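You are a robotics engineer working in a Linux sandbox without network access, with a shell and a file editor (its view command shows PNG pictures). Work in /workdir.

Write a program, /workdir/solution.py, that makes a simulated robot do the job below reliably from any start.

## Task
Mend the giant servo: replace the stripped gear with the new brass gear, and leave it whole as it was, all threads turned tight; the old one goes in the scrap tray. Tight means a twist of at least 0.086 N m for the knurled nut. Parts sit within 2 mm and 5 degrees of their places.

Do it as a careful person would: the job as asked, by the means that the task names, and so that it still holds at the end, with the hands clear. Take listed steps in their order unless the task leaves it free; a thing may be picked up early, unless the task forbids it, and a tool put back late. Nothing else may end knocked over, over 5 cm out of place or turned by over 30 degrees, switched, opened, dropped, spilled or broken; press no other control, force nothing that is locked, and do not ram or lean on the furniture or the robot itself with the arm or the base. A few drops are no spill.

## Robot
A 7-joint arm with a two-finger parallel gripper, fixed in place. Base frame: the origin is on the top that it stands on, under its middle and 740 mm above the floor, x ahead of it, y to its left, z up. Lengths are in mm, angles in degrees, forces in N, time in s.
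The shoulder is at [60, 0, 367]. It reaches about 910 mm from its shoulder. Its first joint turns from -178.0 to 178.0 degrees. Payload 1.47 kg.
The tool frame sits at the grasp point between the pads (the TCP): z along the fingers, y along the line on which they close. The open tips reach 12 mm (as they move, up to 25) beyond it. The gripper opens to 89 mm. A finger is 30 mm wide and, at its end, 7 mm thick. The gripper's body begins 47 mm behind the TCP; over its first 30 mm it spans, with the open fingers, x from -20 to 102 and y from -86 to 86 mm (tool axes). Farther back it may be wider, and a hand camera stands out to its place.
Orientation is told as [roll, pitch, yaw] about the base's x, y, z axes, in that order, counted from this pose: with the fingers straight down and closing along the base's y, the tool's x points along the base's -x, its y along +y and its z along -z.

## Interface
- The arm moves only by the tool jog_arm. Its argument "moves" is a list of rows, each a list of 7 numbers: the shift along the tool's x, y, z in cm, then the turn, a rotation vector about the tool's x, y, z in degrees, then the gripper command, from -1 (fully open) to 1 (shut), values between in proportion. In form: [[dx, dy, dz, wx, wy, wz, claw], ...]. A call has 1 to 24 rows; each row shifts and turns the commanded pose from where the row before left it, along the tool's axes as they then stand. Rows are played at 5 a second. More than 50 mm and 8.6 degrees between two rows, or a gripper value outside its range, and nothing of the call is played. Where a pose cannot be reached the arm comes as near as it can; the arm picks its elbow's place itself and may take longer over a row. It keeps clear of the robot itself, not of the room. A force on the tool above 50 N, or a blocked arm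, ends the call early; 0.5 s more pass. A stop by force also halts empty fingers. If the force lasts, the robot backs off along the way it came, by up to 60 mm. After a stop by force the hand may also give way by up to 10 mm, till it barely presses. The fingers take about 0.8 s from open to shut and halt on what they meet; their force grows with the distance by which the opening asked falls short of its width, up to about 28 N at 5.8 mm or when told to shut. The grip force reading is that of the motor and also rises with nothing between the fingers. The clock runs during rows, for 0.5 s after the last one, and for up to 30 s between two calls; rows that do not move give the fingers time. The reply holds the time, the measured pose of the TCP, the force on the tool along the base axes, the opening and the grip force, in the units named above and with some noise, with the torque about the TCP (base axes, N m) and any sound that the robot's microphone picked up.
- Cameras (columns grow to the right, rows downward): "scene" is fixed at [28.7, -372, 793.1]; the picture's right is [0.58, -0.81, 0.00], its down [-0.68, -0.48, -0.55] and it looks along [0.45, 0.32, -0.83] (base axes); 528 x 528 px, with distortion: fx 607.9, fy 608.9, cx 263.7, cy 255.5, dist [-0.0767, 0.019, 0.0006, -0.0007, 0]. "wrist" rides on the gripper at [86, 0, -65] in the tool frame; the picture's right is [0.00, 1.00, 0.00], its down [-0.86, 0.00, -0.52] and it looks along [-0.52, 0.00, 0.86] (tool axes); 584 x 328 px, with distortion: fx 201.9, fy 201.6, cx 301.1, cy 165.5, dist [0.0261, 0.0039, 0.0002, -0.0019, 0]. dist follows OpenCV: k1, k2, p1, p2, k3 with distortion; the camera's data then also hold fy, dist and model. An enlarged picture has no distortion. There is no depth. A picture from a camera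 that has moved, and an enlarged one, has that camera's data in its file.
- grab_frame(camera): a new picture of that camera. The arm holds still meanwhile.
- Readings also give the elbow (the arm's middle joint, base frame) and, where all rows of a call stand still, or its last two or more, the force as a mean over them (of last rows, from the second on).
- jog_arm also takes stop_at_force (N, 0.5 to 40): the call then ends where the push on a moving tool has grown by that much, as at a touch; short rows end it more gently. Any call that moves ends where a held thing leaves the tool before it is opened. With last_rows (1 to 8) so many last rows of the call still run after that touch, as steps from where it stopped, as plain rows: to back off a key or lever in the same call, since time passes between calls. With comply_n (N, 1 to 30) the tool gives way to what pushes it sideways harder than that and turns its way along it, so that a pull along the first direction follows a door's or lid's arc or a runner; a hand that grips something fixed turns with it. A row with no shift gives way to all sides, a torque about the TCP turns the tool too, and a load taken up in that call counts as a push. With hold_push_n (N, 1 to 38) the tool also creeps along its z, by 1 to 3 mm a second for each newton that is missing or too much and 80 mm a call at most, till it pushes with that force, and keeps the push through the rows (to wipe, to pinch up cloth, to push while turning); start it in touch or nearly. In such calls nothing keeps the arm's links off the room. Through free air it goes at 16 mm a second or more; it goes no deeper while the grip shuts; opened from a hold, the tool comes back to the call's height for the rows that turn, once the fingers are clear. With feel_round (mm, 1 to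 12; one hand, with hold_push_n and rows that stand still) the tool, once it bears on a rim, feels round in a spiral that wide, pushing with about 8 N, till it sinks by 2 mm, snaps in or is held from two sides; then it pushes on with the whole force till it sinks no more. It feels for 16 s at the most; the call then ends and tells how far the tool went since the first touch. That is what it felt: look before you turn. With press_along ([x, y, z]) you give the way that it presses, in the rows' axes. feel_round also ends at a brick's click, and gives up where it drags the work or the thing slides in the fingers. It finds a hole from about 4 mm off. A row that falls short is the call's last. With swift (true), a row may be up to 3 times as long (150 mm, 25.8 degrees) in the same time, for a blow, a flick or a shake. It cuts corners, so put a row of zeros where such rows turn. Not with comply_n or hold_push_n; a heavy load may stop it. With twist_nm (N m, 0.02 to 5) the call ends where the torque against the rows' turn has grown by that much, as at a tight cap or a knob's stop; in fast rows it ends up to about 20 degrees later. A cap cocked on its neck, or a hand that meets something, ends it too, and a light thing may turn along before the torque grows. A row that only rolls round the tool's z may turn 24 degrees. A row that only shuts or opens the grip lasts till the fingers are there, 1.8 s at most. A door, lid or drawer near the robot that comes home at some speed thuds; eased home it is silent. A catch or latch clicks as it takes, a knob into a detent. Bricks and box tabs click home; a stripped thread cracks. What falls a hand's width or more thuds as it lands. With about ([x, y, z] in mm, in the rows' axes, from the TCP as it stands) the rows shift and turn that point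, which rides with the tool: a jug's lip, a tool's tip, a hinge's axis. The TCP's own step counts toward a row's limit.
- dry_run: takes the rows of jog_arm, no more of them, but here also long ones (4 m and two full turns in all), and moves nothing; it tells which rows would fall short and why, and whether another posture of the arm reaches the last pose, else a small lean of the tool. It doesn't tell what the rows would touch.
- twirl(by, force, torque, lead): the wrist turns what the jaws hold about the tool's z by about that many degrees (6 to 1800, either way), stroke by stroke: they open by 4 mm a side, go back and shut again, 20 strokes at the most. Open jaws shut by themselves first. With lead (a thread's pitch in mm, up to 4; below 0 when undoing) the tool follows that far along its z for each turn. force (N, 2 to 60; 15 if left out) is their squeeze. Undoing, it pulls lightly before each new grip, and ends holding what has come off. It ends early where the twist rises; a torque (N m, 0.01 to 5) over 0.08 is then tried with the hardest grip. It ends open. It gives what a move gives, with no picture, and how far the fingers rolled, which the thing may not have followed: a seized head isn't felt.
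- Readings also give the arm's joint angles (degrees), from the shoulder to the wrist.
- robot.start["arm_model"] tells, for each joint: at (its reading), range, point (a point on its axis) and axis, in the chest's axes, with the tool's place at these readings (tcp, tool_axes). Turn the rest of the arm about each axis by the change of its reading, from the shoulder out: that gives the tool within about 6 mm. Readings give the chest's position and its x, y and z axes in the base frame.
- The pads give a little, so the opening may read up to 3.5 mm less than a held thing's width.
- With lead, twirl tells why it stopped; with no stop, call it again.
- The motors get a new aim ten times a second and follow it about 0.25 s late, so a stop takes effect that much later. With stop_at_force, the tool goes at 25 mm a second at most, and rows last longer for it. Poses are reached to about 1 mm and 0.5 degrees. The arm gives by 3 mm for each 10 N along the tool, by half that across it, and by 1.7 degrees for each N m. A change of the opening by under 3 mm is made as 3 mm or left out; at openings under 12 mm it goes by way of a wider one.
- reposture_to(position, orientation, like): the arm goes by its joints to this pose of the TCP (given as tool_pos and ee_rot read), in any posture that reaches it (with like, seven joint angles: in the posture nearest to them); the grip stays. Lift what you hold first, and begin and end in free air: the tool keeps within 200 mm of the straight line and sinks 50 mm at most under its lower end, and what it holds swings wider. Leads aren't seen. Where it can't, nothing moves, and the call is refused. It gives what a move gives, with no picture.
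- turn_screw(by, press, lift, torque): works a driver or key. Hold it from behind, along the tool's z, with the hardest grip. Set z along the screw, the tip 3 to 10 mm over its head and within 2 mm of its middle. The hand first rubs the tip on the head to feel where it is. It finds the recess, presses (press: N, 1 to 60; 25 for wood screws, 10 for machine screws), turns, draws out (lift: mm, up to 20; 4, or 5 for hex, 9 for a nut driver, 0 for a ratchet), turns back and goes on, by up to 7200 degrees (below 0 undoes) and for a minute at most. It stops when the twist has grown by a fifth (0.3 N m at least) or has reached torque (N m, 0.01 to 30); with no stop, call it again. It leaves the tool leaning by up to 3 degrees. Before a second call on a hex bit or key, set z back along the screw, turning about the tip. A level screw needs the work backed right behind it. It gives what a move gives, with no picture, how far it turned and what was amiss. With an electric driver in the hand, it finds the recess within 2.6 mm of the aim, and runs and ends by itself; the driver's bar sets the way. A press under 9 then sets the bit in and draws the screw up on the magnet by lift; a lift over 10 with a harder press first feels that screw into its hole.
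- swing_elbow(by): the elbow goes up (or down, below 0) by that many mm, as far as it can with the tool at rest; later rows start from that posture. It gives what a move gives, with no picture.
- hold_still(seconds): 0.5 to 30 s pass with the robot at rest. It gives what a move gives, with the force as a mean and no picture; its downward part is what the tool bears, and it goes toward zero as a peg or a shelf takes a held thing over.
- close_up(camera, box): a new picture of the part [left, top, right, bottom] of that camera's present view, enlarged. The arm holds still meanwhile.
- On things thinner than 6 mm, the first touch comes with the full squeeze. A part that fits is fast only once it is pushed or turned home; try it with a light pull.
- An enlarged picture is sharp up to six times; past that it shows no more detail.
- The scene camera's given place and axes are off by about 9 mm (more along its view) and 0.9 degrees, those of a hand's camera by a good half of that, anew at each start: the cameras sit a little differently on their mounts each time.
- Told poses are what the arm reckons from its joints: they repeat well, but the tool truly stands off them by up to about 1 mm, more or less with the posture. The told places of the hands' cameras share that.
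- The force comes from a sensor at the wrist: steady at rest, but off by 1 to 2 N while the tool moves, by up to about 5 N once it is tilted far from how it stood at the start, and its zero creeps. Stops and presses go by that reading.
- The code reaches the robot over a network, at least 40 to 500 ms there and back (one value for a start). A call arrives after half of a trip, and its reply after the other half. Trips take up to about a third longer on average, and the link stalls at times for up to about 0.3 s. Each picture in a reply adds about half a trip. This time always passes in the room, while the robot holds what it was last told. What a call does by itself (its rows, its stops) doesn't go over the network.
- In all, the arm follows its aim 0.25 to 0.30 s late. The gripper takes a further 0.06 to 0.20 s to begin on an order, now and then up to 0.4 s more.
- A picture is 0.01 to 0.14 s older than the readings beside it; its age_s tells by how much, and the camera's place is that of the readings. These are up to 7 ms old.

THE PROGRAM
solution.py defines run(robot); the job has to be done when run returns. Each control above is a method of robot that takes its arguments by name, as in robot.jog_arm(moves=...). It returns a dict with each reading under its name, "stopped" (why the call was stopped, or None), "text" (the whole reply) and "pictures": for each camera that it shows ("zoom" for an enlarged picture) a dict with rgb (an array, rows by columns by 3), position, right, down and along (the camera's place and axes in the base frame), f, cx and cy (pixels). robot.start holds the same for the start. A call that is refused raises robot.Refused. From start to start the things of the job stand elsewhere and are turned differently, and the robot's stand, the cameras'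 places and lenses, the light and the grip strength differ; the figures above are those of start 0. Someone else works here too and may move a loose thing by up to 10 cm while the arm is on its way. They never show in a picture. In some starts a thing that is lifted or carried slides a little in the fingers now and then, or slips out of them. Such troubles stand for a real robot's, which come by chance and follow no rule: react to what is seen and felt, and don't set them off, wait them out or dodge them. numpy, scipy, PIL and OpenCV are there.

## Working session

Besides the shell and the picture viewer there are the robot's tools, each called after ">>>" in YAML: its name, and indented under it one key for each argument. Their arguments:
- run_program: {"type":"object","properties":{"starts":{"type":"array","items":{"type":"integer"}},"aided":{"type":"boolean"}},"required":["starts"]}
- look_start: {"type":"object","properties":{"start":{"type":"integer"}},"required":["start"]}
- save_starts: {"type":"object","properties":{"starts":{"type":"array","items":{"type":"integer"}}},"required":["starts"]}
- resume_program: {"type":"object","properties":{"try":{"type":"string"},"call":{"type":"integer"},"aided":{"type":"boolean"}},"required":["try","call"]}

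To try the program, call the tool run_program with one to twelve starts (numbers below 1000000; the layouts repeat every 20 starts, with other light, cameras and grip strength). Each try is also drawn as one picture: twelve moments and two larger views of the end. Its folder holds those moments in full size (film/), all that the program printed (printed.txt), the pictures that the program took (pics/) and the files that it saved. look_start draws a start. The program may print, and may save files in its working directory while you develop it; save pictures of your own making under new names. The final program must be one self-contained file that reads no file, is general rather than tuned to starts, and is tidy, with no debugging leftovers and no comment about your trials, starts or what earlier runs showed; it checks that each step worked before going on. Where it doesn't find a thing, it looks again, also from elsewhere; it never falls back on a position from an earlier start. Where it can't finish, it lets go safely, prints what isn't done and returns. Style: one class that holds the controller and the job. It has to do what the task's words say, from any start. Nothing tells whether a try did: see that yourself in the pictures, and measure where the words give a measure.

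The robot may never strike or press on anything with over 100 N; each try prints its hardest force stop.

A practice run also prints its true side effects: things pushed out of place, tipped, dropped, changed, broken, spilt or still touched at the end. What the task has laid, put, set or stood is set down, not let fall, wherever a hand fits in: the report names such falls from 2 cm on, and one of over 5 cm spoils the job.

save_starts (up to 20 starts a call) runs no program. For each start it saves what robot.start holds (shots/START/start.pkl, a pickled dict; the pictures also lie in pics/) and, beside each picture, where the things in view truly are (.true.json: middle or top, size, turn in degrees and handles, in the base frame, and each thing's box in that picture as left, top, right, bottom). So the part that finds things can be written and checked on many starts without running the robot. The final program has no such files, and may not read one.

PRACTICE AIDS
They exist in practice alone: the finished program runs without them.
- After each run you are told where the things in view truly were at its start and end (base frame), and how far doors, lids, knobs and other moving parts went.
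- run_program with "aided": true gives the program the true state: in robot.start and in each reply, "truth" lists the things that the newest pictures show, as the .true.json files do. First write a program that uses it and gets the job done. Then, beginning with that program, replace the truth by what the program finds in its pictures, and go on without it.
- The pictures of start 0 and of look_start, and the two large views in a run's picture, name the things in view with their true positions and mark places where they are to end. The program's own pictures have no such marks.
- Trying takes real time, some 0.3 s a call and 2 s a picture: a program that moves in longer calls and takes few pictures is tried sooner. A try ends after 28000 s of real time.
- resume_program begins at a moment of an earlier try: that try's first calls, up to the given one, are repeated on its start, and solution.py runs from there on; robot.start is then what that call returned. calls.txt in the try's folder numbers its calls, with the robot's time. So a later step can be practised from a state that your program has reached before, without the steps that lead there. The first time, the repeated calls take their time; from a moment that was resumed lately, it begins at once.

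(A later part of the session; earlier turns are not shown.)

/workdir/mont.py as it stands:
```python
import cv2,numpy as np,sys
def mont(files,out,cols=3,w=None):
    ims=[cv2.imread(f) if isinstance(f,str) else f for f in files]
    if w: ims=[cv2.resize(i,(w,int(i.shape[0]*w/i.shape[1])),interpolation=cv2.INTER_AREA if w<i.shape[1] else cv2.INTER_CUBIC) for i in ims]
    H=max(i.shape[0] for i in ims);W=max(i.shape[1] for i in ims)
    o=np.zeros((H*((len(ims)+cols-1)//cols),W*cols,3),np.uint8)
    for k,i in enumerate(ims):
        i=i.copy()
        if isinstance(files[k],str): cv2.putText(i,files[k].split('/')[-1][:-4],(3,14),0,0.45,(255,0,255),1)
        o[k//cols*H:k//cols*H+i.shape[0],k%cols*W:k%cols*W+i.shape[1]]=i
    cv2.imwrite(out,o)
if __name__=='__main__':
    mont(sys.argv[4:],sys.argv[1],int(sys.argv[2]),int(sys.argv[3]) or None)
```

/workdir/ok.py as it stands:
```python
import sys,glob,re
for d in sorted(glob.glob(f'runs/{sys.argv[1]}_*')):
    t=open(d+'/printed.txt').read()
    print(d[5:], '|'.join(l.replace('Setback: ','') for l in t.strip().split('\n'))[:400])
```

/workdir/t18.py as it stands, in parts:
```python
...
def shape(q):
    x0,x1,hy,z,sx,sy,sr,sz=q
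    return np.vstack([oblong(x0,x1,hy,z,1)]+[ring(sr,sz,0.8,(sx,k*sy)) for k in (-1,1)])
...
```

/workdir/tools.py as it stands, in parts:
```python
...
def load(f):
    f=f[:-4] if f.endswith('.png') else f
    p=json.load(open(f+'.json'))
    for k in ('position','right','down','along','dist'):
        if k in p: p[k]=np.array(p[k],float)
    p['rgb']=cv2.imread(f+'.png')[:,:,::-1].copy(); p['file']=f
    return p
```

>>> run_program:
  starts: [148,149,150,151,152,153,154,155,156,157,158,162]

```text
start 148: the program ran to its end; ended at 653 s after 406 calls; force stops 0; side effects: none; picture: runs/048_start148/film.png
truly, at the start (base frame, mm): brass gear middle [267.0, -202.0, 16.0], turned 47.0 degrees; round servo horn middle [464.0, -152.0, 78.0], turned 0.0 degrees; gear cover middle [480.0, -152.0, 60.0], turned 0.0 degrees; knurled nut middle [464.0, -152.0, 87.0], turned 0.0 degrees; scrap tray top [385.0, -59.0, 4.0], turned -177.0 degrees; pin board middle [242.0, -185.0, 9.0], turned 3.0 degrees; scrap tray middle [385.0, -59.0, 13.0], turned -177.0 degrees
truly, at the end (base frame, mm): round servo horn middle [464.0, -152.0, 78.0], turned 0.0 degrees; gear cover middle [480.0, -152.0, 60.0], turned 0.0 degrees; knurled nut middle [464.0, -152.0, 87.0], turned 41.0 degrees; stripped gear middle [380.0, -69.0, 12.0], turned -120.0 degrees; scrap tray top [385.0, -59.0, 4.0], turned -177.0 degrees; scrap tray middle [385.0, -59.0, 13.0], turned -177.0 degrees; leaflet middle [443.0, 150.0, 133.0], turned -9.0 degrees; pin board middle [242.0, -185.0, 9.0], turned 3.0 degrees; small battery light middle [780.0, -132.0, 50.0], turned 98.0 degrees
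The servo is mended.

start 149: the program ran to its end; ended at 622 s after 403 calls; force stops 0; side effects: none; picture: runs/048_start149/film.png
truly, at the start (base frame, mm): brass gear middle [475.0, -26.0, 8.0], turned 154.0 degrees; round servo horn middle [414.0, -152.0, 78.0], turned 0.0 degrees; gear cover middle [430.0, -152.0, 60.0], turned 0.0 degrees; knurled nut middle [414.0, -152.0, 87.0], turned 0.0 degrees; scrap tray top [430.0, 48.0, 4.0], turned 0.0 degrees; pin board middle [220.0, -142.0, 9.0], turned 0.0 degrees
truly, at the end (base frame, mm): round servo horn middle [414.0, -152.0, 78.0], turned 0.0 degrees; gear cover middle [430.0, -152.0, 60.0], turned 0.0 degrees; knurled nut middle [414.0, -152.0, 87.0], turned -153.0 degrees; stripped gear middle [426.0, 39.0, 12.0], turned -105.0 degrees; scrap tray top [430.0, 48.0, 4.0], turned 0.0 degrees; scrap tray middle [430.0, 48.0, 13.0], turned 0.0 degrees; leaflet middle [418.0, 221.0, 133.0], turned -3.0 degrees; pin board middle [220.0, -142.0, 9.0], turned 0.0 degrees; small battery light middle [730.0, -132.0, 50.0], turned 98.0 degrees
The servo is mended.

start 150: the program ran to its end; ended at 681 s after 405 calls; force stops 0; side effects: none; picture: runs/048_start150/film.png
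truly, at the start (base frame, mm): brass gear middle [357.0, -148.0, 8.0], turned -98.0 degrees; round servo horn middle [514.0, -52.0, 78.0], turned 0.0 degrees; gear cover middle [530.0, -52.0, 60.0], turned 0.0 degrees; knurled nut middle [514.0, -52.0, 87.0], turned 0.0 degrees; scrap tray top [530.0, 148.0, 4.0], turned 0.0 degrees; pin board middle [320.0, -42.0, 9.0], turned 0.0 degrees
truly, at the end (base frame, mm): round servo horn middle [514.0, -52.0, 78.0], turned -1.0 degrees; gear cover middle [530.0, -52.0, 60.0], turned 0.0 degrees; knurled nut middle [514.0, -52.0, 87.0], turned 118.0 degrees; stripped gear middle [529.0, 139.0, 12.0], turned -75.0 degrees; scrap tray top [530.0, 148.0, 4.0], turned 0.0 degrees; scrap tray middle [530.0, 148.0, 13.0], turned 0.0 degrees; leaflet middle [531.0, 320.0, 133.0], turned 3.0 degrees; pin board middle [320.0, -42.0, 9.0], turned 0.0 degrees; small battery light middle [830.0, -32.0, 50.0], turned 98.0 degrees
The servo is mended.

start 151: the program ran to its end; ended at 668 s after 413 calls; force stops 0; side effects: none; picture: runs/048_start151/film.png
truly, at the start (base frame, mm): brass gear middle [456.0, -125.0, 8.0], turned 158.0 degrees; round servo horn middle [414.0, -52.0, 78.0], turned 0.0 degrees; gear cover middle [430.0, -52.0, 60.0], turned 0.0 degrees; knurled nut middle [414.0, -52.0, 87.0], turned 0.0 degrees; scrap tray top [430.0, 148.0, 4.0], turned 0.0 degrees; pin board middle [220.0, -42.0, 9.0], turned 0.0 degrees
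truly, at the end (base frame, mm): round servo horn middle [413.0, -52.0, 78.0], turned 0.0 degrees; gear cover middle [430.0, -52.0, 60.0], turned 0.0 degrees; knurled nut middle [414.0, -52.0, 87.0], turned 6.0 degrees; stripped gear middle [426.0, 141.0, 12.0], turned -105.0 degrees; scrap tray top [430.0, 148.0, 4.0], turned 0.0 degrees; scrap tray middle [430.0, 148.0, 13.0], turned 0.0 degrees; leaflet middle [455.0, 333.0, 133.0], turned -1.0 degrees; pin board middle [220.0, -42.0, 9.0], turned 0.0 degrees; small battery light middle [730.0, -32.0, 50.0], turned 98.0 degrees
Setback: the horn is not where it was seen.
The servo is mended.

start 152: the program ran to its end; ended at 725 s after 420 calls; force stops 0; side effects: none; picture: runs/048_start152/film.png
truly, at the start (base frame, mm): brass gear middle [424.0, -286.0, 8.0], turned -145.0 degrees; round servo horn middle [464.0, -202.0, 78.0], turned 0.0 degrees; gear cover middle [480.0, -202.0, 60.0], turned 0.0 degrees; knurled nut middle [464.0, -202.0, 87.0], turned 0.0 degrees; scrap tray top [480.0, -2.0, 4.0], turned 0.0 degrees; scrap tray middle [480.0, -2.0, 13.0], turned 0.0 degrees; pin board middle [270.0, -192.0, 9.0], turned 0.0 degrees; leaflet middle [511.0, 167.0, 133.0], turned 3.0 degrees
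truly, at the end (base frame, mm): round servo horn middle [464.0, -202.0, 78.0], turned -2.0 degrees; gear cover middle [480.0, -202.0, 60.0], turned 0.0 degrees; knurled nut middle [464.0, -202.0, 87.0], turned 8.0 degrees; stripped gear middle [480.0, -10.0, 12.0], turned -75.0 degrees; scrap tray top [480.0, -2.0, 4.0], turned 0.0 degrees; scrap tray middle [480.0, -2.0, 13.0], turned 0.0 degrees; leaflet middle [511.0, 167.0, 133.0], turned 3.0 degrees; pin board middle [270.0, -192.0, 9.0], turned 0.0 degrees; small battery light middle [780.0, -182.0, 50.0], turned 98.0 degrees
Setback: the output gear is not where it was seen.
The servo is mended.

start 153: the program ran to its end; ended at 697 s after 434 calls; force stops 0; side effects: none; picture: runs/048_start153/film.png
truly, at the start (base frame, mm): brass gear middle [-45.0, -590.0, 8.0], turned 96.0 degrees; round servo horn middle [48.0, -614.0, 78.0], turned -90.0 degrees; gear cover middle [48.0, -630.0, 60.0], turned -90.0 degrees; knurled nut middle [48.0, -614.0, 87.0], turned -90.0 degrees; scrap tray top [248.0, -630.0, 4.0], turned -90.0 degrees; pin board middle [58.0, -420.0, 9.0], turned -90.0 degrees
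truly, at the end (base frame, mm): round servo horn middle [48.0, -614.0, 78.0], turned -90.0 degrees; gear cover middle [48.0, -630.0, 60.0], turned -90.0 degrees; knurled nut middle [48.0, -614.0, 87.0], turned -36.0 degrees; stripped gear middle [241.0, -625.0, 12.0], turned -180.0 degrees; scrap tray top [248.0, -630.0, 4.0], turned -90.0 degrees; scrap tray middle [248.0, -630.0, 13.0], turned -90.0 degrees; leaflet middle [412.0, -622.0, 133.0], turned -87.0 degrees; pin board middle [58.0, -420.0, 9.0], turned -90.0 degrees; small battery light middle [68.0, -930.0, 50.0], turned 8.0 degrees
Setback: the knurled nut slipped out of the fingers.
The servo is mended.

start 154: the program ran to its end; ended at 822 s after 421 calls; force stops 0; side effects: none; picture: runs/048_start154/film.png
truly, at the start (base frame, mm): brass gear middle [319.0, -353.0, 8.0], turned 177.0 degrees; round servo horn middle [468.0, -400.0, 78.0], turned -45.0 degrees; gear cover middle [480.0, -411.0, 60.0], turned -45.0 degrees; knurled nut middle [468.0, -400.0, 87.0], turned -45.0 degrees; scrap tray top [621.0, -270.0, 4.0], turned -45.0 degrees; leaflet middle [677.0, -103.0, 133.0], turned -45.0 degrees; pin board middle [338.0, -256.0, 9.0], turned -45.0 degrees; scrap tray middle [621.0, -270.0, 13.0], turned -45.0 degrees
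truly, at the end (base frame, mm): round servo horn middle [468.0, -400.0, 78.0], turned -45.0 degrees; gear cover middle [480.0, -411.0, 60.0], turned -45.0 degrees; knurled nut middle [468.0, -400.0, 87.0], turned 68.0 degrees; stripped gear middle [611.0, -274.0, 12.0], turned -150.0 degrees; scrap tray top [621.0, -270.0, 4.0], turned -45.0 degrees; scrap tray middle [621.0, -270.0, 13.0], turned -45.0 degrees; leaflet middle [677.0, -103.0, 133.0], turned -45.0 degrees; pin board middle [338.0, -256.0, 9.0], turned -45.0 degrees; small battery light middle [706.0, -609.0, 50.0], turned 53.0 degrees
Setback: the brass gear is not where it was seen.
The servo is mended.

start 155: the program ran to its end; ended at 635 s after 393 calls; force stops 0; side effects: none; picture: runs/048_start155/film.png
truly, at the start (base frame, mm): brass gear middle [394.0, -144.0, 8.0], turned -145.0 degrees; round servo horn middle [414.0, -52.0, 78.0], turned 0.0 degrees; gear cover middle [430.0, -52.0, 60.0], turned 0.0 degrees; knurled nut middle [414.0, -52.0, 87.0], turned 0.0 degrees; scrap tray top [430.0, 148.0, 4.0], turned 0.0 degrees; scrap tray middle [430.0, 148.0, 13.0], turned 0.0 degrees; leaflet middle [462.0, 319.0, 133.0], turned 1.0 degrees; small battery light middle [730.0, -32.0, 50.0], turned 98.0 degrees; pin board middle [220.0, -42.0, 9.0], turned 0.0 degrees
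truly, at the end (base frame, mm): round servo horn middle [414.0, -52.0, 78.0], turned -1.0 degrees; gear cover middle [430.0, -52.0, 60.0], turned 0.0 degrees; knurled nut middle [414.0, -52.0, 87.0], turned 12.0 degrees; stripped gear middle [429.0, 141.0, 12.0], turned -75.0 degrees; scrap tray top [430.0, 148.0, 4.0], turned 0.0 degrees; scrap tray middle [430.0, 148.0, 13.0], turned 0.0 degrees; leaflet middle [462.0, 319.0, 133.0], turned 1.0 degrees; pin board middle [220.0, -42.0, 9.0], turned 0.0 degrees; small battery light middle [730.0, -32.0, 50.0], turned 98.0 degrees
The servo is mended.

start 156: the program ran to its end; ended at 768 s after 514 calls; force stops 0; side effects: none; picture: runs/048_start156/film.png
truly, at the start (base frame, mm): brass gear middle [457.0, -111.0, 8.0], turned -84.0 degrees; round servo horn middle [414.0, -202.0, 78.0], turned 0.0 degrees; gear cover middle [430.0, -202.0, 60.0], turned 0.0 degrees; knurled nut middle [414.0, -202.0, 87.0], turned 0.0 degrees; scrap tray top [430.0, -2.0, 4.0], turned 0.0 degrees; pin board middle [220.0, -192.0, 9.0], turned 0.0 degrees
truly, at the end (base frame, mm): round servo horn middle [414.0, -202.0, 78.0], turned 0.0 degrees; gear cover middle [430.0, -202.0, 60.0], turned 0.0 degrees; knurled nut middle [414.0, -202.0, 87.0], turned 69.0 degrees; stripped gear middle [427.0, -9.0, 12.0], turned -89.0 degrees; scrap tray top [430.0, 0.0, 4.0], turned 1.0 degrees; scrap tray middle [430.0, 0.0, 13.0], turned 1.0 degrees; leaflet middle [518.0, 159.0, 133.0], turned 1.0 degrees; pin board middle [220.0, -192.0, 9.0], turned 0.0 degrees; small battery light middle [730.0, -182.0, 50.0], turned 98.0 degrees
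Setback: the knurled nut slipped out of the fingers.
Setback: the knurled nut slipped out of the fingers.
The servo is mended.

start 157: the program ran to its end; ended at 629 s after 392 calls; force stops 0; side effects: none; picture: runs/048_start157/film.png
truly, at the start (base frame, mm): brass gear middle [401.0, -116.0, 14.0], turned 150.0 degrees; round servo horn middle [364.0, -152.0, 78.0], turned 0.0 degrees; gear cover middle [380.0, -152.0, 60.0], turned 0.0 degrees; knurled nut middle [364.0, -152.0, 87.0], turned 0.0 degrees; scrap tray top [380.0, 48.0, 4.0], turned 0.0 degrees; leaflet middle [406.0, 217.0, 133.0], turned -2.0 degrees; scrap tray middle [380.0, 48.0, 13.0], turned 0.0 degrees; small battery light middle [680.0, -132.0, 50.0], turned 98.0 degrees
truly, at the end (base frame, mm): round servo horn middle [364.0, -152.0, 78.0], turned 0.0 degrees; gear cover middle [380.0, -152.0, 60.0], turned 0.0 degrees; knurled nut middle [364.0, -152.0, 87.0], turned -5.0 degrees; stripped gear middle [378.0, 39.0, 12.0], turned -90.0 degrees; scrap tray top [380.0, 48.0, 4.0], turned 0.0 degrees; scrap tray middle [380.0, 48.0, 13.0], turned 0.0 degrees; leaflet middle [406.0, 217.0, 133.0], turned -2.0 degrees; pin board middle [170.0, -142.0, 9.0], turned 0.0 degrees; small battery light middle [680.0, -132.0, 50.0], turned 98.0 degrees
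The servo is mended.

start 158: the program ran to its end; ended at 643 s after 398 calls; force stops 0; side effects: none; picture: runs/048_start158/film.png
truly, at the start (base frame, mm): brass gear middle [541.0, -172.0, 14.0], turned -160.0 degrees; round servo horn middle [464.0, -152.0, 78.0], turned 0.0 degrees; gear cover middle [480.0, -152.0, 60.0], turned 0.0 degrees; knurled nut middle [464.0, -152.0, 87.0], turned 0.0 degrees; scrap tray top [480.0, 48.0, 4.0], turned 0.0 degrees; pin board middle [270.0, -142.0, 9.0], turned 0.0 degrees; scrap tray middle [480.0, 48.0, 13.0], turned 0.0 degrees
truly, at the end (base frame, mm): round servo horn middle [464.0, -152.0, 78.0], turned -1.0 degrees; gear cover middle [480.0, -152.0, 60.0], turned 0.0 degrees; knurled nut middle [464.0, -152.0, 87.0], turned 37.0 degrees; stripped gear middle [475.0, 39.0, 12.0], turned -105.0 degrees; scrap tray top [480.0, 48.0, 4.0], turned 0.0 degrees; scrap tray middle [480.0, 48.0, 13.0], turned 0.0 degrees; leaflet middle [469.0, 219.0, 133.0], turned -3.0 degrees; pin board middle [270.0, -142.0, 9.0], turned 0.0 degrees; small battery light middle [780.0, -132.0, 50.0], turned 98.0 degrees
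The servo is mended.

start 162: the program ran to its end; ended at 793 s after 442 calls; force stops 0; side effects: none; picture: runs/048_start162/film.png
truly, at the start (base frame, mm): brass gear middle [235.0, 342.0, 8.0], turned 104.0 degrees; round servo horn middle [400.0, 397.0, 78.0], turned 45.0 degrees; gear cover middle [412.0, 409.0, 60.0], turned 45.0 degrees; knurled nut middle [400.0, 397.0, 87.0], turned 45.0 degrees; scrap tray top [369.0, 502.0, 4.0], turned 62.0 degrees; pin board middle [256.0, 267.0, 9.0], turned 45.0 degrees; scrap tray middle [369.0, 502.0, 13.0], turned 62.0 degrees; leaflet middle [196.0, 646.0, 133.0], turned 61.0 degrees
truly, at the end (base frame, mm): round servo horn middle [400.0, 398.0, 78.0], turned 45.0 degrees; gear cover middle [412.0, 409.0, 60.0], turned 45.0 degrees; knurled nut middle [400.0, 397.0, 87.0], turned 53.0 degrees; stripped gear middle [363.0, 509.0, 12.0], turned 120.0 degrees; scrap tray top [369.0, 502.0, 4.0], turned 62.0 degrees; scrap tray middle [369.0, 502.0, 13.0], turned 62.0 degrees; leaflet middle [196.0, 646.0, 133.0], turned 61.0 degrees; small battery light middle [610.0, 635.0, 50.0], turned 143.0 degrees; pin board middle [256.0, 267.0, 9.0], turned 45.0 degrees
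The servo is mended.
```

```bash
cd /workdir && cat > train.py <<'EOF'
import glob,sys,json,numpy as np,cv2
from mont import mont
tiles=[]
for d in sorted(glob.glob(f'runs/{sys.argv[1]}_*')):
    best=[]
    for f in sorted(glob.glob(d+'/pics/*_zoom.png'),key=lambda f:int(f.split('/')[-1].split('_')[0])):
        im=cv2.imread(f); L=np.log(im.astype(float)+12); H,W=im.shape[:2]
        brass=((L[...,1]-L[...,0])>0.95)&((L[...,2]-L[...,1])<0.5)&(im[...,2]>110)
        blue=(L[...,0]-L[...,2])>0.5
        if brass[H//4:3*H//4,W//3:2*W//3].mean()>0.15 and blue.mean()>0.01: best.append(f)
    f=best[-1]; im=cv2.imread(f)[:,130:454].copy()
    cv2.putText(im,d[9:]+' '+f.split('/')[-1][:3],(3,14),0,0.5,(255,0,255),1)
    tiles.append(im)
mont(tiles,'my/train.png',4)
EOF
python3 train.py 048
```

```text
Traceback (most recent call last):
  File "/workdir/train.py", line 11, in <module>
    f=best[-1]; im=cv2.imread(f)[:,130:454].copy()
      ~~~~^^^^
IndexError: list index out of range
```

View /workdir/my/train.png

```text
The path /workdir/my/train.png does not exist. Please provide a valid path.
```

View /workdir/runs/048_start156/film.png

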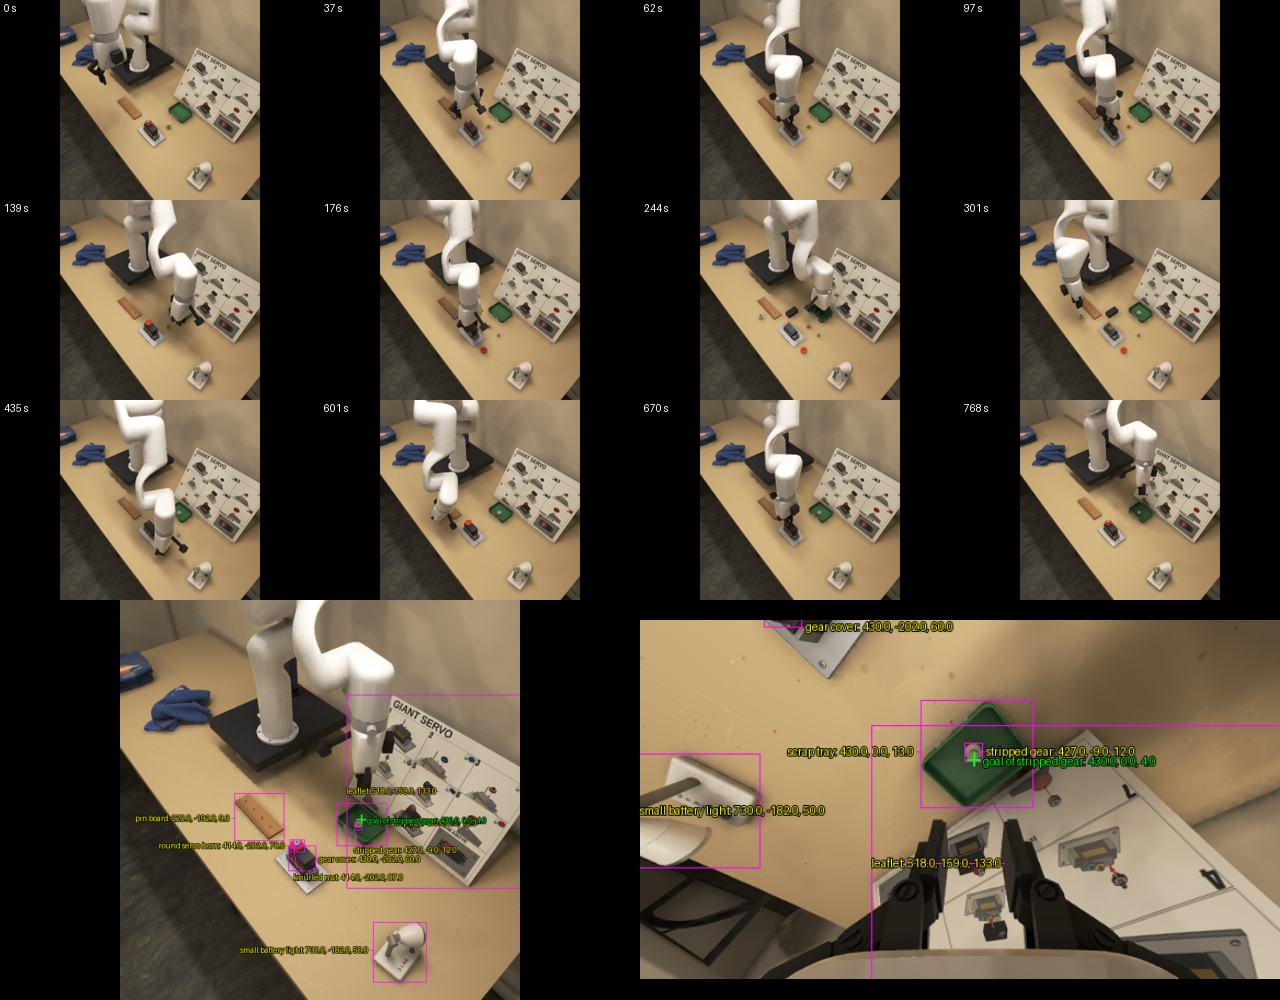

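```bash
cd /workdir && cat > train.py <<'EOF'
import glob,sys,json,numpy as np,cv2
from mont import mont
tiles=[]
for d in sorted(glob.glob(f'runs/{sys.argv[1]}_*')):
    fs=sorted(glob.glob(d+'/pics/*_zoom.png'),key=lambda f:int(f.split('/')[-1].split('_')[0]))
    def blue(f):
        L=np.log(cv2.imread(f).astype(float)+12); return ((L[...,0]-L[...,2])>0.3)[:110,200:390].mean()
    k=max(i for i,f in enumerate(fs) if blue(f)>0.15)
    def shows(f):
        L=np.log(cv2.imread(f).astype(float)+12); return ((L[...,2]-L[...,0])>1.0)[:50,220:380].mean()
    after=[f for f in fs[k+1:k+12]]
    # the glance at the output gear is the next zoom taken from the same place
    p=np.array(json.load(open(fs[k][:-3]+'json'))['position'])
    near=[f for f in after if np.linalg.norm(np.array(json.load(open(f[:-3]+'json'))['position'])[:2]-p[:2])<25 and shows(f)>0.3]
    for f in (fs[k],near[0] if near else after[-1]):
        im=cv2.imread(f)[:,170:424].copy()
        cv2.putText(im,d[9:]+' '+f.split('/')[-1][:3],(3,322),0,0.5,(255,0,255),1)
        tiles.append(im)
mont(tiles,'my/train.png',6)
EOF
python3 train.py 048
```

```text
(no output)
```

View /workdir/my/train.png

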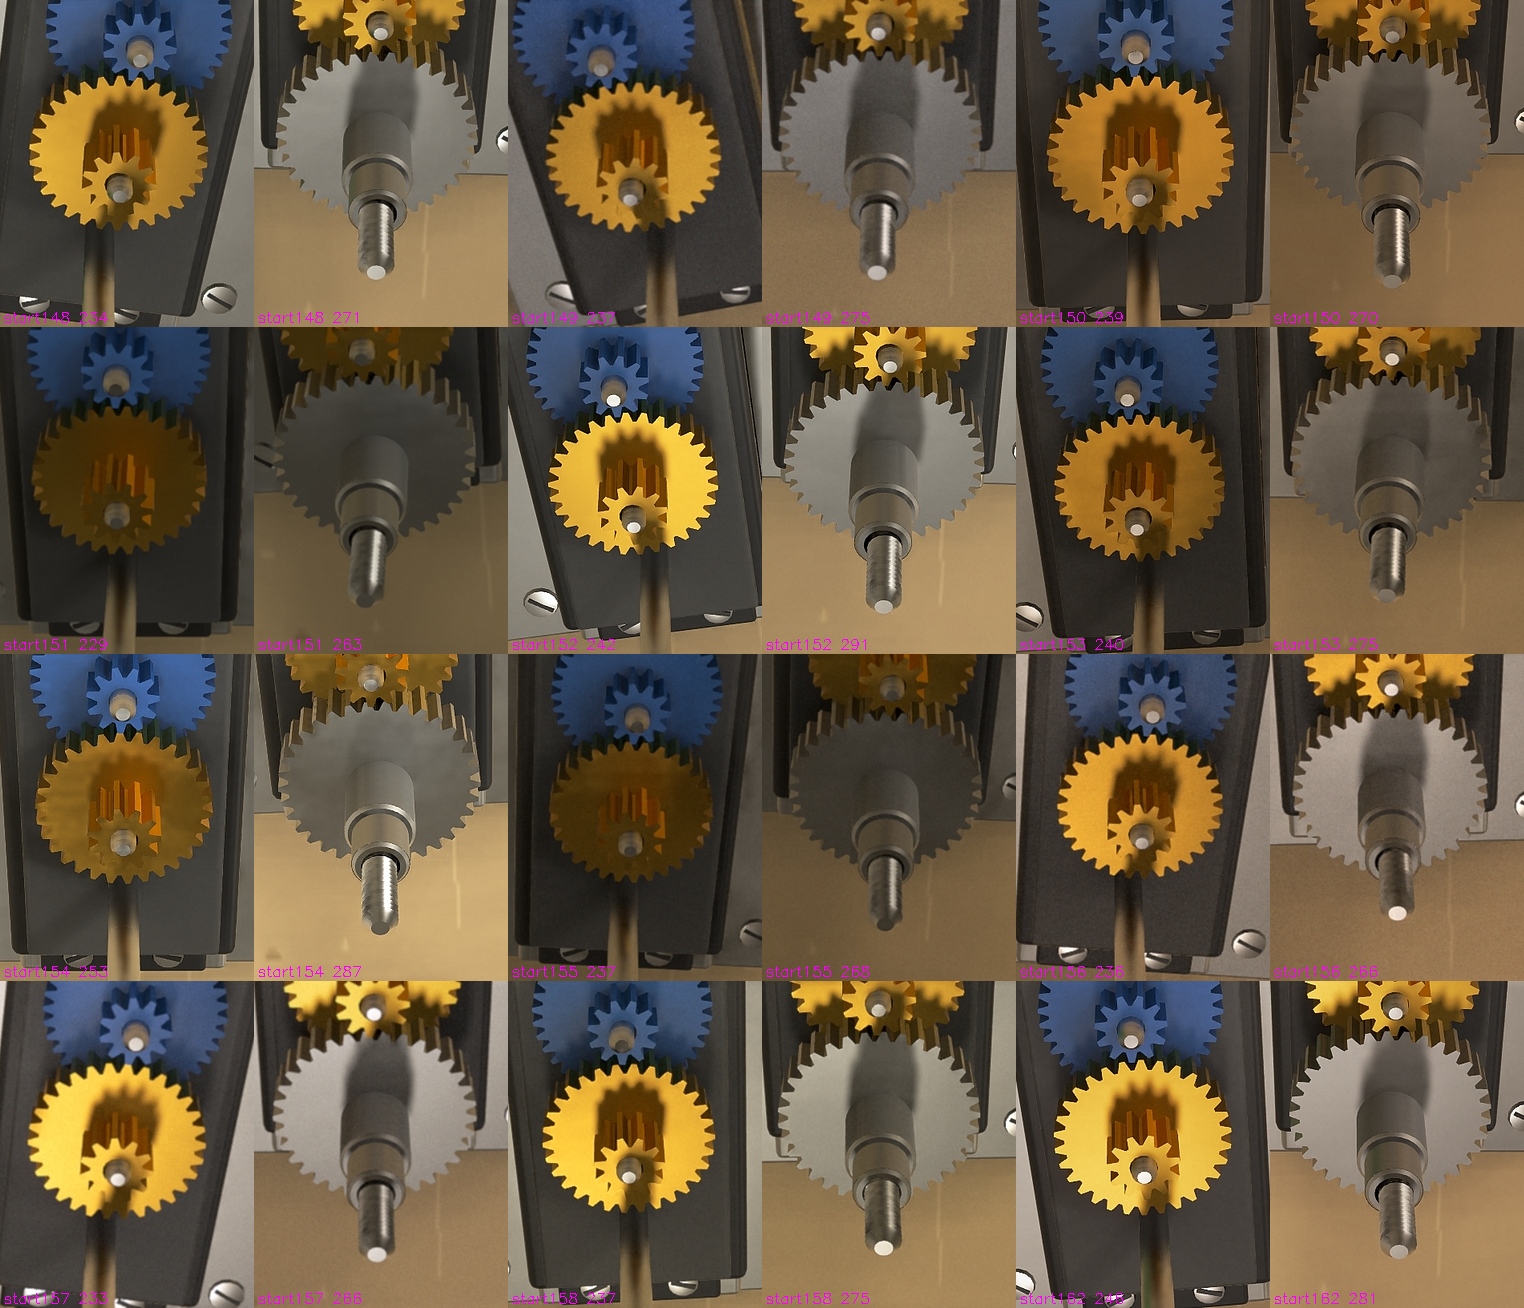

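>>> run_program:
  starts: [159,160,161,163,164,165,166,167,5173,70022,314154,908080]

```text
start 159: the program ran to its end; ended at 686 s after 410 calls; force stops 0; side effects: none; picture: runs/049_start159/film.png
truly, at the start (base frame, mm): brass gear middle [379.0, -54.0, 8.0], turned 127.0 degrees; round servo horn middle [364.0, -152.0, 78.0], turned 0.0 degrees; gear cover middle [380.0, -152.0, 60.0], turned 0.0 degrees; knurled nut middle [364.0, -152.0, 87.0], turned 0.0 degrees; scrap tray top [380.0, 48.0, 4.0], turned 0.0 degrees; pin board middle [170.0, -142.0, 9.0], turned 0.0 degrees; scrap tray middle [380.0, 48.0, 13.0], turned 0.0 degrees
truly, at the end (base frame, mm): round servo horn middle [364.0, -152.0, 78.0], turned -1.0 degrees; gear cover middle [380.0, -152.0, 60.0], turned 0.0 degrees; knurled nut middle [364.0, -152.0, 87.0], turned -151.0 degrees; stripped gear middle [376.0, 41.0, 12.0], turned -90.0 degrees; scrap tray top [380.0, 48.0, 4.0], turned 0.0 degrees; scrap tray middle [380.0, 48.0, 13.0], turned 0.0 degrees; leaflet middle [379.0, 207.0, 133.0], turned 1.0 degrees; pin board middle [170.0, -142.0, 9.0], turned 0.0 degrees; small battery light middle [680.0, -132.0, 50.0], turned 98.0 degrees
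Setback: the output gear is not where it was seen.
The servo is mended.

start 160: the program ran to its end; ended at 611 s after 402 calls; force stops 0; side effects: none; picture: runs/049_start160/film.png
truly, at the start (base frame, mm): brass gear middle [246.0, -122.0, 16.0], turned 138.0 degrees; round servo horn middle [414.0, -52.0, 78.0], turned 0.0 degrees; gear cover middle [430.0, -52.0, 60.0], turned 0.0 degrees; knurled nut middle [414.0, -52.0, 87.0], turned 0.0 degrees; scrap tray top [325.0, 40.0, 4.0], turned 178.0 degrees; small battery light middle [730.0, -32.0, 50.0], turned 98.0 degrees; pin board middle [241.0, -141.0, 9.0], turned -29.0 degrees; scrap tray middle [325.0, 40.0, 13.0], turned 178.0 degrees; leaflet middle [427.0, 229.0, 133.0], turned 6.0 degrees
truly, at the end (base frame, mm): round servo horn middle [414.0, -52.0, 78.0], turned 0.0 degrees; gear cover middle [430.0, -52.0, 60.0], turned 0.0 degrees; knurled nut middle [414.0, -52.0, 87.0], turned -43.0 degrees; stripped gear middle [322.0, 29.0, 12.0], turned -105.0 degrees; scrap tray top [325.0, 40.0, 4.0], turned 178.0 degrees; scrap tray middle [325.0, 40.0, 13.0], turned 178.0 degrees; leaflet middle [427.0, 229.0, 133.0], turned 6.0 degrees; pin board middle [241.0, -141.0, 9.0], turned -29.0 degrees; small battery light middle [730.0, -32.0, 50.0], turned 98.0 degrees
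The servo is mended.

start 161: the program ran to its end; ended at 678 s after 420 calls; force stops 0; side effects: none; picture: runs/049_start161/film.png
truly, at the start (base frame, mm): brass gear middle [507.0, -7.0, 8.0], turned 156.0 degrees; round servo horn middle [464.0, -102.0, 78.0], turned 0.0 degrees; gear cover middle [480.0, -102.0, 60.0], turned 0.0 degrees; knurled nut middle [464.0, -102.0, 87.0], turned 0.0 degrees; scrap tray top [480.0, 98.0, 4.0], turned 0.0 degrees; leaflet middle [560.0, 270.0, 133.0], turned -3.0 degrees; scrap tray middle [480.0, 98.0, 13.0], turned 0.0 degrees
truly, at the end (base frame, mm): round servo horn middle [464.0, -102.0, 78.0], turned 0.0 degrees; gear cover middle [480.0, -102.0, 60.0], turned 0.0 degrees; knurled nut middle [464.0, -102.0, 87.0], turned -79.0 degrees; stripped gear middle [475.0, 89.0, 12.0], turned -105.0 degrees; scrap tray top [480.0, 98.0, 4.0], turned 0.0 degrees; scrap tray middle [480.0, 98.0, 13.0], turned 0.0 degrees; leaflet middle [560.0, 270.0, 133.0], turned -3.0 degrees; pin board middle [270.0, -92.0, 9.0], turned 0.0 degrees; small battery light middle [780.0, -82.0, 50.0], turned 98.0 degrees
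The servo is mended.

start 163: the program ran to its end; ended at 679 s after 422 calls; force stops 0; side effects: none; picture: runs/049_start163/film.png
truly, at the start (base frame, mm): brass gear middle [345.0, -299.0, 8.0], turned -89.0 degrees; round servo horn middle [414.0, -152.0, 78.0], turned 0.0 degrees; gear cover middle [430.0, -152.0, 60.0], turned 0.0 degrees; knurled nut middle [414.0, -152.0, 87.0], turned 0.0 degrees; scrap tray top [430.0, 48.0, 4.0], turned 0.0 degrees; pin board middle [220.0, -142.0, 9.0], turned 0.0 degrees
truly, at the end (base frame, mm): round servo horn middle [414.0, -152.0, 78.0], turned -1.0 degrees; gear cover middle [430.0, -152.0, 60.0], turned 0.0 degrees; knurled nut middle [414.0, -152.0, 87.0], turned 137.0 degrees; stripped gear middle [429.0, 38.0, 12.0], turned -90.0 degrees; scrap tray top [430.0, 48.0, 4.0], turned 0.0 degrees; scrap tray middle [430.0, 48.0, 13.0], turned 0.0 degrees; leaflet middle [390.0, 217.0, 133.0], turned -1.0 degrees; pin board middle [220.0, -142.0, 9.0], turned 0.0 degrees; small battery light middle [730.0, -132.0, 50.0], turned 98.0 degrees
Setback: the output gear is not where it was seen.
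The servo is mended.

start 164: the program ran to its end; ended at 697 s after 399 calls; force stops 0; side effects: none; picture: runs/049_start164/film.png
truly, at the start (base frame, mm): brass gear middle [234.0, -74.0, 8.0], turned 33.0 degrees; round servo horn middle [414.0, -2.0, 78.0], turned 0.0 degrees; gear cover middle [430.0, -2.0, 60.0], turned 0.0 degrees; knurled nut middle [414.0, -2.0, 87.0], turned 0.0 degrees; scrap tray top [430.0, 198.0, 4.0], turned 0.0 degrees; leaflet middle [431.0, 370.0, 133.0], turned 1.0 degrees; scrap tray middle [430.0, 198.0, 13.0], turned 0.0 degrees
truly, at the end (base frame, mm): round servo horn middle [414.0, -2.0, 78.0], turned 0.0 degrees; gear cover middle [430.0, -2.0, 60.0], turned 0.0 degrees; knurled nut middle [414.0, -2.0, 87.0], turned 26.0 degrees; stripped gear middle [428.0, 187.0, 12.0], turned -90.0 degrees; scrap tray top [430.0, 198.0, 4.0], turned 0.0 degrees; scrap tray middle [430.0, 198.0, 13.0], turned 0.0 degrees; leaflet middle [431.0, 370.0, 133.0], turned 1.0 degrees; pin board middle [220.0, 8.0, 9.0], turned 0.0 degrees; small battery light middle [730.0, 18.0, 50.0], turned 98.0 degrees
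The servo is mended.

start 165: the program ran to its end; ended at 726 s after 401 calls; force stops 0; side effects: none; picture: runs/049_start165/film.png
truly, at the start (base frame, mm): brass gear middle [495.0, -21.0, 8.0], turned -89.0 degrees; round servo horn middle [414.0, -102.0, 78.0], turned 0.0 degrees; gear cover middle [430.0, -102.0, 60.0], turned 0.0 degrees; knurled nut middle [414.0, -102.0, 87.0], turned 0.0 degrees; scrap tray top [430.0, 98.0, 4.0], turned 0.0 degrees; scrap tray middle [430.0, 98.0, 13.0], turned 0.0 degrees; leaflet middle [417.0, 261.0, 133.0], turned -1.0 degrees; small battery light middle [730.0, -82.0, 50.0], turned 98.0 degrees; pin board middle [220.0, -92.0, 9.0], turned 0.0 degrees
truly, at the end (base frame, mm): round servo horn middle [414.0, -103.0, 78.0], turned 0.0 degrees; gear cover middle [430.0, -102.0, 60.0], turned 0.0 degrees; knurled nut middle [414.0, -102.0, 87.0], turned 122.0 degrees; stripped gear middle [428.0, 89.0, 12.0], turned -90.0 degrees; scrap tray top [430.0, 98.0, 4.0], turned 0.0 degrees; scrap tray middle [430.0, 98.0, 13.0], turned 0.0 degrees; leaflet middle [417.0, 261.0, 133.0], turned -1.0 degrees; pin board middle [220.0, -92.0, 9.0], turned 0.0 degrees; small battery light middle [730.0, -82.0, 50.0], turned 98.0 degrees
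The servo is mended.

start 166: the program ran to its end; ended at 708 s after 405 calls; force stops 0; side effects: none; picture: runs/049_start166/film.png
truly, at the start (base frame, mm): brass gear middle [569.0, -91.0, 8.0], turned -110.0 degrees; round servo horn middle [614.0, 48.0, 78.0], turned 0.0 degrees; gear cover middle [630.0, 48.0, 60.0], turned 0.0 degrees; knurled nut middle [614.0, 48.0, 87.0], turned 0.0 degrees; scrap tray top [630.0, 248.0, 4.0], turned 0.0 degrees; leaflet middle [603.0, 414.0, 133.0], turned 2.0 degrees; pin board middle [420.0, 58.0, 9.0], turned 0.0 degrees; scrap tray middle [630.0, 248.0, 13.0], turned 0.0 degrees
truly, at the end (base frame, mm): round servo horn middle [614.0, 48.0, 78.0], turned 0.0 degrees; gear cover middle [630.0, 48.0, 60.0], turned 0.0 degrees; knurled nut middle [614.0, 48.0, 87.0], turned 115.0 degrees; stripped gear middle [625.0, 240.0, 12.0], turned -105.0 degrees; scrap tray top [630.0, 248.0, 4.0], turned 0.0 degrees; scrap tray middle [630.0, 248.0, 13.0], turned 0.0 degrees; leaflet middle [603.0, 414.0, 133.0], turned 2.0 degrees; pin board middle [420.0, 58.0, 9.0], turned 0.0 degrees; small battery light middle [930.0, 68.0, 50.0], turned 98.0 degrees
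The servo is mended.

start 167: the program ran to its end; ended at 746 s after 386 calls; force stops 0; side effects: none; picture: runs/049_start167/film.png
truly, at the start (base frame, mm): brass gear middle [556.0, 78.0, 8.0], turned -132.0 degrees; round servo horn middle [414.0, -52.0, 78.0], turned 0.0 degrees; gear cover middle [430.0, -52.0, 60.0], turned 0.0 degrees; knurled nut middle [414.0, -52.0, 87.0], turned 0.0 degrees; scrap tray top [430.0, 148.0, 4.0], turned 0.0 degrees; pin board middle [220.0, -42.0, 9.0], turned 0.0 degrees
truly, at the end (base frame, mm): round servo horn middle [414.0, -52.0, 78.0], turned 1.0 degrees; gear cover middle [430.0, -52.0, 60.0], turned 0.0 degrees; knurled nut middle [414.0, -52.0, 87.0], turned -19.0 degrees; stripped gear middle [426.0, 138.0, 12.0], turned -105.0 degrees; scrap tray top [430.0, 148.0, 4.0], turned 0.0 degrees; scrap tray middle [430.0, 148.0, 13.0], turned 0.0 degrees; leaflet middle [422.0, 319.0, 133.0], turned 3.0 degrees; pin board middle [220.0, -42.0, 9.0], turned 0.0 degrees; small battery light middle [730.0, -32.0, 50.0], turned 98.0 degrees
The servo is mended.

start 5173: the program ran to its end; ended at 700 s after 406 calls; force stops 0; side effects: none; picture: runs/049_start5173/film.png
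truly, at the start (base frame, mm): brass gear middle [-45.0, -590.0, 8.0], turned 96.0 degrees; round servo horn middle [48.0, -614.0, 78.0], turned -90.0 degrees; gear cover middle [48.0, -630.0, 60.0], turned -90.0 degrees; knurled nut middle [48.0, -614.0, 87.0], turned -90.0 degrees; scrap tray top [248.0, -630.0, 4.0], turned -90.0 degrees; pin board middle [58.0, -420.0, 9.0], turned -90.0 degrees
truly, at the end (base frame, mm): round servo horn middle [48.0, -614.0, 78.0], turned -90.0 degrees; gear cover middle [48.0, -630.0, 60.0], turned -90.0 degrees; knurled nut middle [48.0, -614.0, 87.0], turned 27.0 degrees; stripped gear middle [239.0, -628.0, 12.0], turned 180.0 degrees; scrap tray top [248.0, -630.0, 4.0], turned -90.0 degrees; scrap tray middle [248.0, -630.0, 13.0], turned -90.0 degrees; leaflet middle [412.0, -622.0, 133.0], turned -87.0 degrees; pin board middle [58.0, -420.0, 9.0], turned -90.0 degrees; small battery light middle [68.0, -930.0, 50.0], turned 8.0 degrees
The servo is mended.

start 70022: the program ran to its end; ended at 707 s after 440 calls; force stops 0; side effects: none; picture: runs/049_start70022/film.png
truly, at the start (base frame, mm): brass gear middle [235.0, 342.0, 8.0], turned 104.0 degrees; round servo horn middle [400.0, 397.0, 78.0], turned 45.0 degrees; gear cover middle [412.0, 409.0, 60.0], turned 45.0 degrees; knurled nut middle [400.0, 397.0, 87.0], turned 45.0 degrees; scrap tray top [369.0, 502.0, 4.0], turned 62.0 degrees; leaflet middle [196.0, 646.0, 133.0], turned 61.0 degrees; pin board middle [256.0, 267.0, 9.0], turned 45.0 degrees
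truly, at the end (base frame, mm): round servo horn middle [400.0, 397.0, 78.0], turned 45.0 degrees; gear cover middle [412.0, 409.0, 60.0], turned 45.0 degrees; knurled nut middle [400.0, 397.0, 87.0], turned 47.0 degrees; stripped gear middle [363.0, 510.0, 12.0], turned 120.0 degrees; scrap tray top [369.0, 502.0, 4.0], turned 62.0 degrees; scrap tray middle [369.0, 502.0, 13.0], turned 62.0 degrees; leaflet middle [196.0, 646.0, 133.0], turned 61.0 degrees; small battery light middle [610.0, 635.0, 50.0], turned 143.0 degrees; pin board middle [256.0, 267.0, 9.0], turned 45.0 degrees
Setback: the gear cover did not snap home.
The servo is mended.

start 314154: the program ran to its end; ended at 800 s after 421 calls; force stops 0; side effects: none; picture: runs/049_start314154/film.png
truly, at the start (base frame, mm): brass gear middle [319.0, -353.0, 8.0], turned 177.0 degrees; round servo horn middle [468.0, -400.0, 78.0], turned -45.0 degrees; gear cover middle [480.0, -411.0, 60.0], turned -45.0 degrees; knurled nut middle [468.0, -400.0, 87.0], turned -45.0 degrees; scrap tray top [621.0, -270.0, 4.0], turned -45.0 degrees; pin board middle [338.0, -256.0, 9.0], turned -45.0 degrees
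truly, at the end (base frame, mm): round servo horn middle [468.0, -400.0, 78.0], turned -46.0 degrees; gear cover middle [480.0, -411.0, 60.0], turned -45.0 degrees; knurled nut middle [468.0, -400.0, 87.0], turned 55.0 degrees; stripped gear middle [611.0, -273.0, 12.0], turned -150.0 degrees; scrap tray top [621.0, -270.0, 4.0], turned -45.0 degrees; scrap tray middle [621.0, -270.0, 13.0], turned -45.0 degrees; leaflet middle [677.0, -103.0, 133.0], turned -45.0 degrees; pin board middle [338.0, -256.0, 9.0], turned -45.0 degrees; small battery light middle [706.0, -609.0, 50.0], turned 53.0 degrees
Setback: the brass gear is not where it was seen.
The servo is mended.

start 908080: the program ran to its end; ended at 625 s after 400 calls; force stops 0; side effects: none; picture: runs/049_start908080/film.png
truly, at the start (base frame, mm): brass gear middle [246.0, -122.0, 16.0], turned 138.0 degrees; round servo horn middle [414.0, -52.0, 78.0], turned 0.0 degrees; gear cover middle [430.0, -52.0, 60.0], turned 0.0 degrees; knurled nut middle [414.0, -52.0, 87.0], turned 0.0 degrees; scrap tray top [325.0, 40.0, 4.0], turned 178.0 degrees; leaflet middle [427.0, 229.0, 133.0], turned 6.0 degrees; scrap tray middle [325.0, 40.0, 13.0], turned 178.0 degrees
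truly, at the end (base frame, mm): round servo horn middle [414.0, -51.0, 78.0], turned 0.0 degrees; gear cover middle [430.0, -52.0, 60.0], turned 0.0 degrees; knurled nut middle [414.0, -52.0, 87.0], turned -18.0 degrees; stripped gear middle [321.0, 30.0, 12.0], turned -105.0 degrees; scrap tray top [325.0, 40.0, 4.0], turned 178.0 degrees; scrap tray middle [325.0, 40.0, 13.0], turned 178.0 degrees; leaflet middle [427.0, 229.0, 133.0], turned 6.0 degrees; pin board middle [241.0, -141.0, 9.0], turned -29.0 degrees; small battery light middle [730.0, -32.0, 50.0], turned 98.0 degrees
The servo is mended.
```

```bash
cd /workdir && python3 train.py 049; cmp solution.py runs/049_start159/solution.py && cmp solution.py runs/048_start148/solution.py && echo same file; python3 ok.py 048; python3 ok.py 049; grep -n '#' solution.py | grep -v -- '-----' | cut -c1-130; grep -n '^import\|^from\|^class\|^def run' solution.py
```

```text
same file
048_start148 The servo is mended.
048_start149 The servo is mended.
048_start150 The servo is mended.
048_start151 the horn is not where it was seen.|The servo is mended.
048_start152 the output gear is not where it was seen.|The servo is mended.
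048_start153 the knurled nut slipped out of the fingers.|The servo is mended.
048_start154 the brass gear is not where it was seen.|The servo is mended.
048_start155 The servo is mended.
048_start156 the knurled nut slipped out of the fingers.|the knurled nut slipped out of the fingers.|The servo is mended.
048_start157 The servo is mended.
048_start158 The servo is mended.
048_start162 The servo is mended.
049_start159 the output gear is not where it was seen.|The servo is mended.
049_start160 The servo is mended.
049_start161 The servo is mended.
049_start163 the output gear is not where it was seen.|The servo is mended.
049_start164 The servo is mended.
049_start165 The servo is mended.
049_start166 The servo is mended.
049_start167 The servo is mended.
049_start314154 the brass gear is not where it was seen.|The servo is mended.
049_start5173 The servo is mended.
049_start70022 the gear cover did not snap home.|The servo is mended.
049_start908080 The servo is mended.
17:CRUISE = 135.0      # tool height at which a held part clears the servo
18:HIGH = 300.0        # tool height at which the fingers clear all that stands on the table
19:REACH = 765.0       # how far out the straight hand gets to the table
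20:ROOM = 185.0        # and how close it gets to the shoulder's axis
24:STROKE = 150.0      # the wrist turns the nut between plus and minus this angle
26:TIGHT = 0.086       # N m
28:PATIENCE = 1200.0   # seconds after which a step is not begun again
29:LEANS = (-28, 68)   # how far the hand can lean, camera down or up, with its fingers at the table
30:SURE = 0.4          # share of a part's edges that must be seen in a wide search
31:LIKELY = 0.3        # where the part is expected, or is seen from several sides
32:FAINT = 0.18        # and where nothing better turns up
106:# A shape is a set of edge elements, each a pair of points close together on an edge.
188:# edges: what shows from above. layers, holes: its solid form. tilts: the ways that it can lie.
189:# period: the turn after which it looks the same. width: its size between the jaws.
190:# grip: the tool's place in its frame. offset: how far toward the post the hand keeps, to miss the motor gear.
191:# seat: its place in the servo's frame. entry: the height over the seat at which its bore begins to guide it.
192:# slack: the height over the seat at which it may be let go.
193:# colour: its red and blue tint and its brightness against the table. grain: the search's coarseness.
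230:# What parts may lie on. level: the height of its outline. low, high: the bounds of its tint.
236:THREAD_START = 4.2  # the loose nut rests this far over its seat
457:        self.latched = False    # whether the cover was last heard to snap home rather than to pop off
458:        self.bias = np.eye(4)   # takes the tool's readings to the frame in which the camera's place is told
463:        self.servo = None       # the servo's frame
464:        self.survey = []        # wide views from high up
465:        self.table = None       # the table's colour
466:        self.tab = None         # a mounting tab in the servo's frame, as a landmark
468:        self.stands = {}        # where the tray and the pin board were last seen
469:        self.blocked = []       # places and yaws at which the hand did not get down
470:        self.poses = {}         # where each part was last seen
471:        self.part = None        # the part in the fingers
472:        self.held = None        # its pose in the tool's frame
7:from contextlib import suppress
8:from functools import partial
9:from types import SimpleNamespace as Record
11:import cv2
12:import numpy as np
13:from numpy.linalg import inv, norm
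14:from scipy.optimize import least_squares, minimize
15:from scipy.spatial.transform import Rotation
451:class ServoMender:
1384:def run(robot):
```

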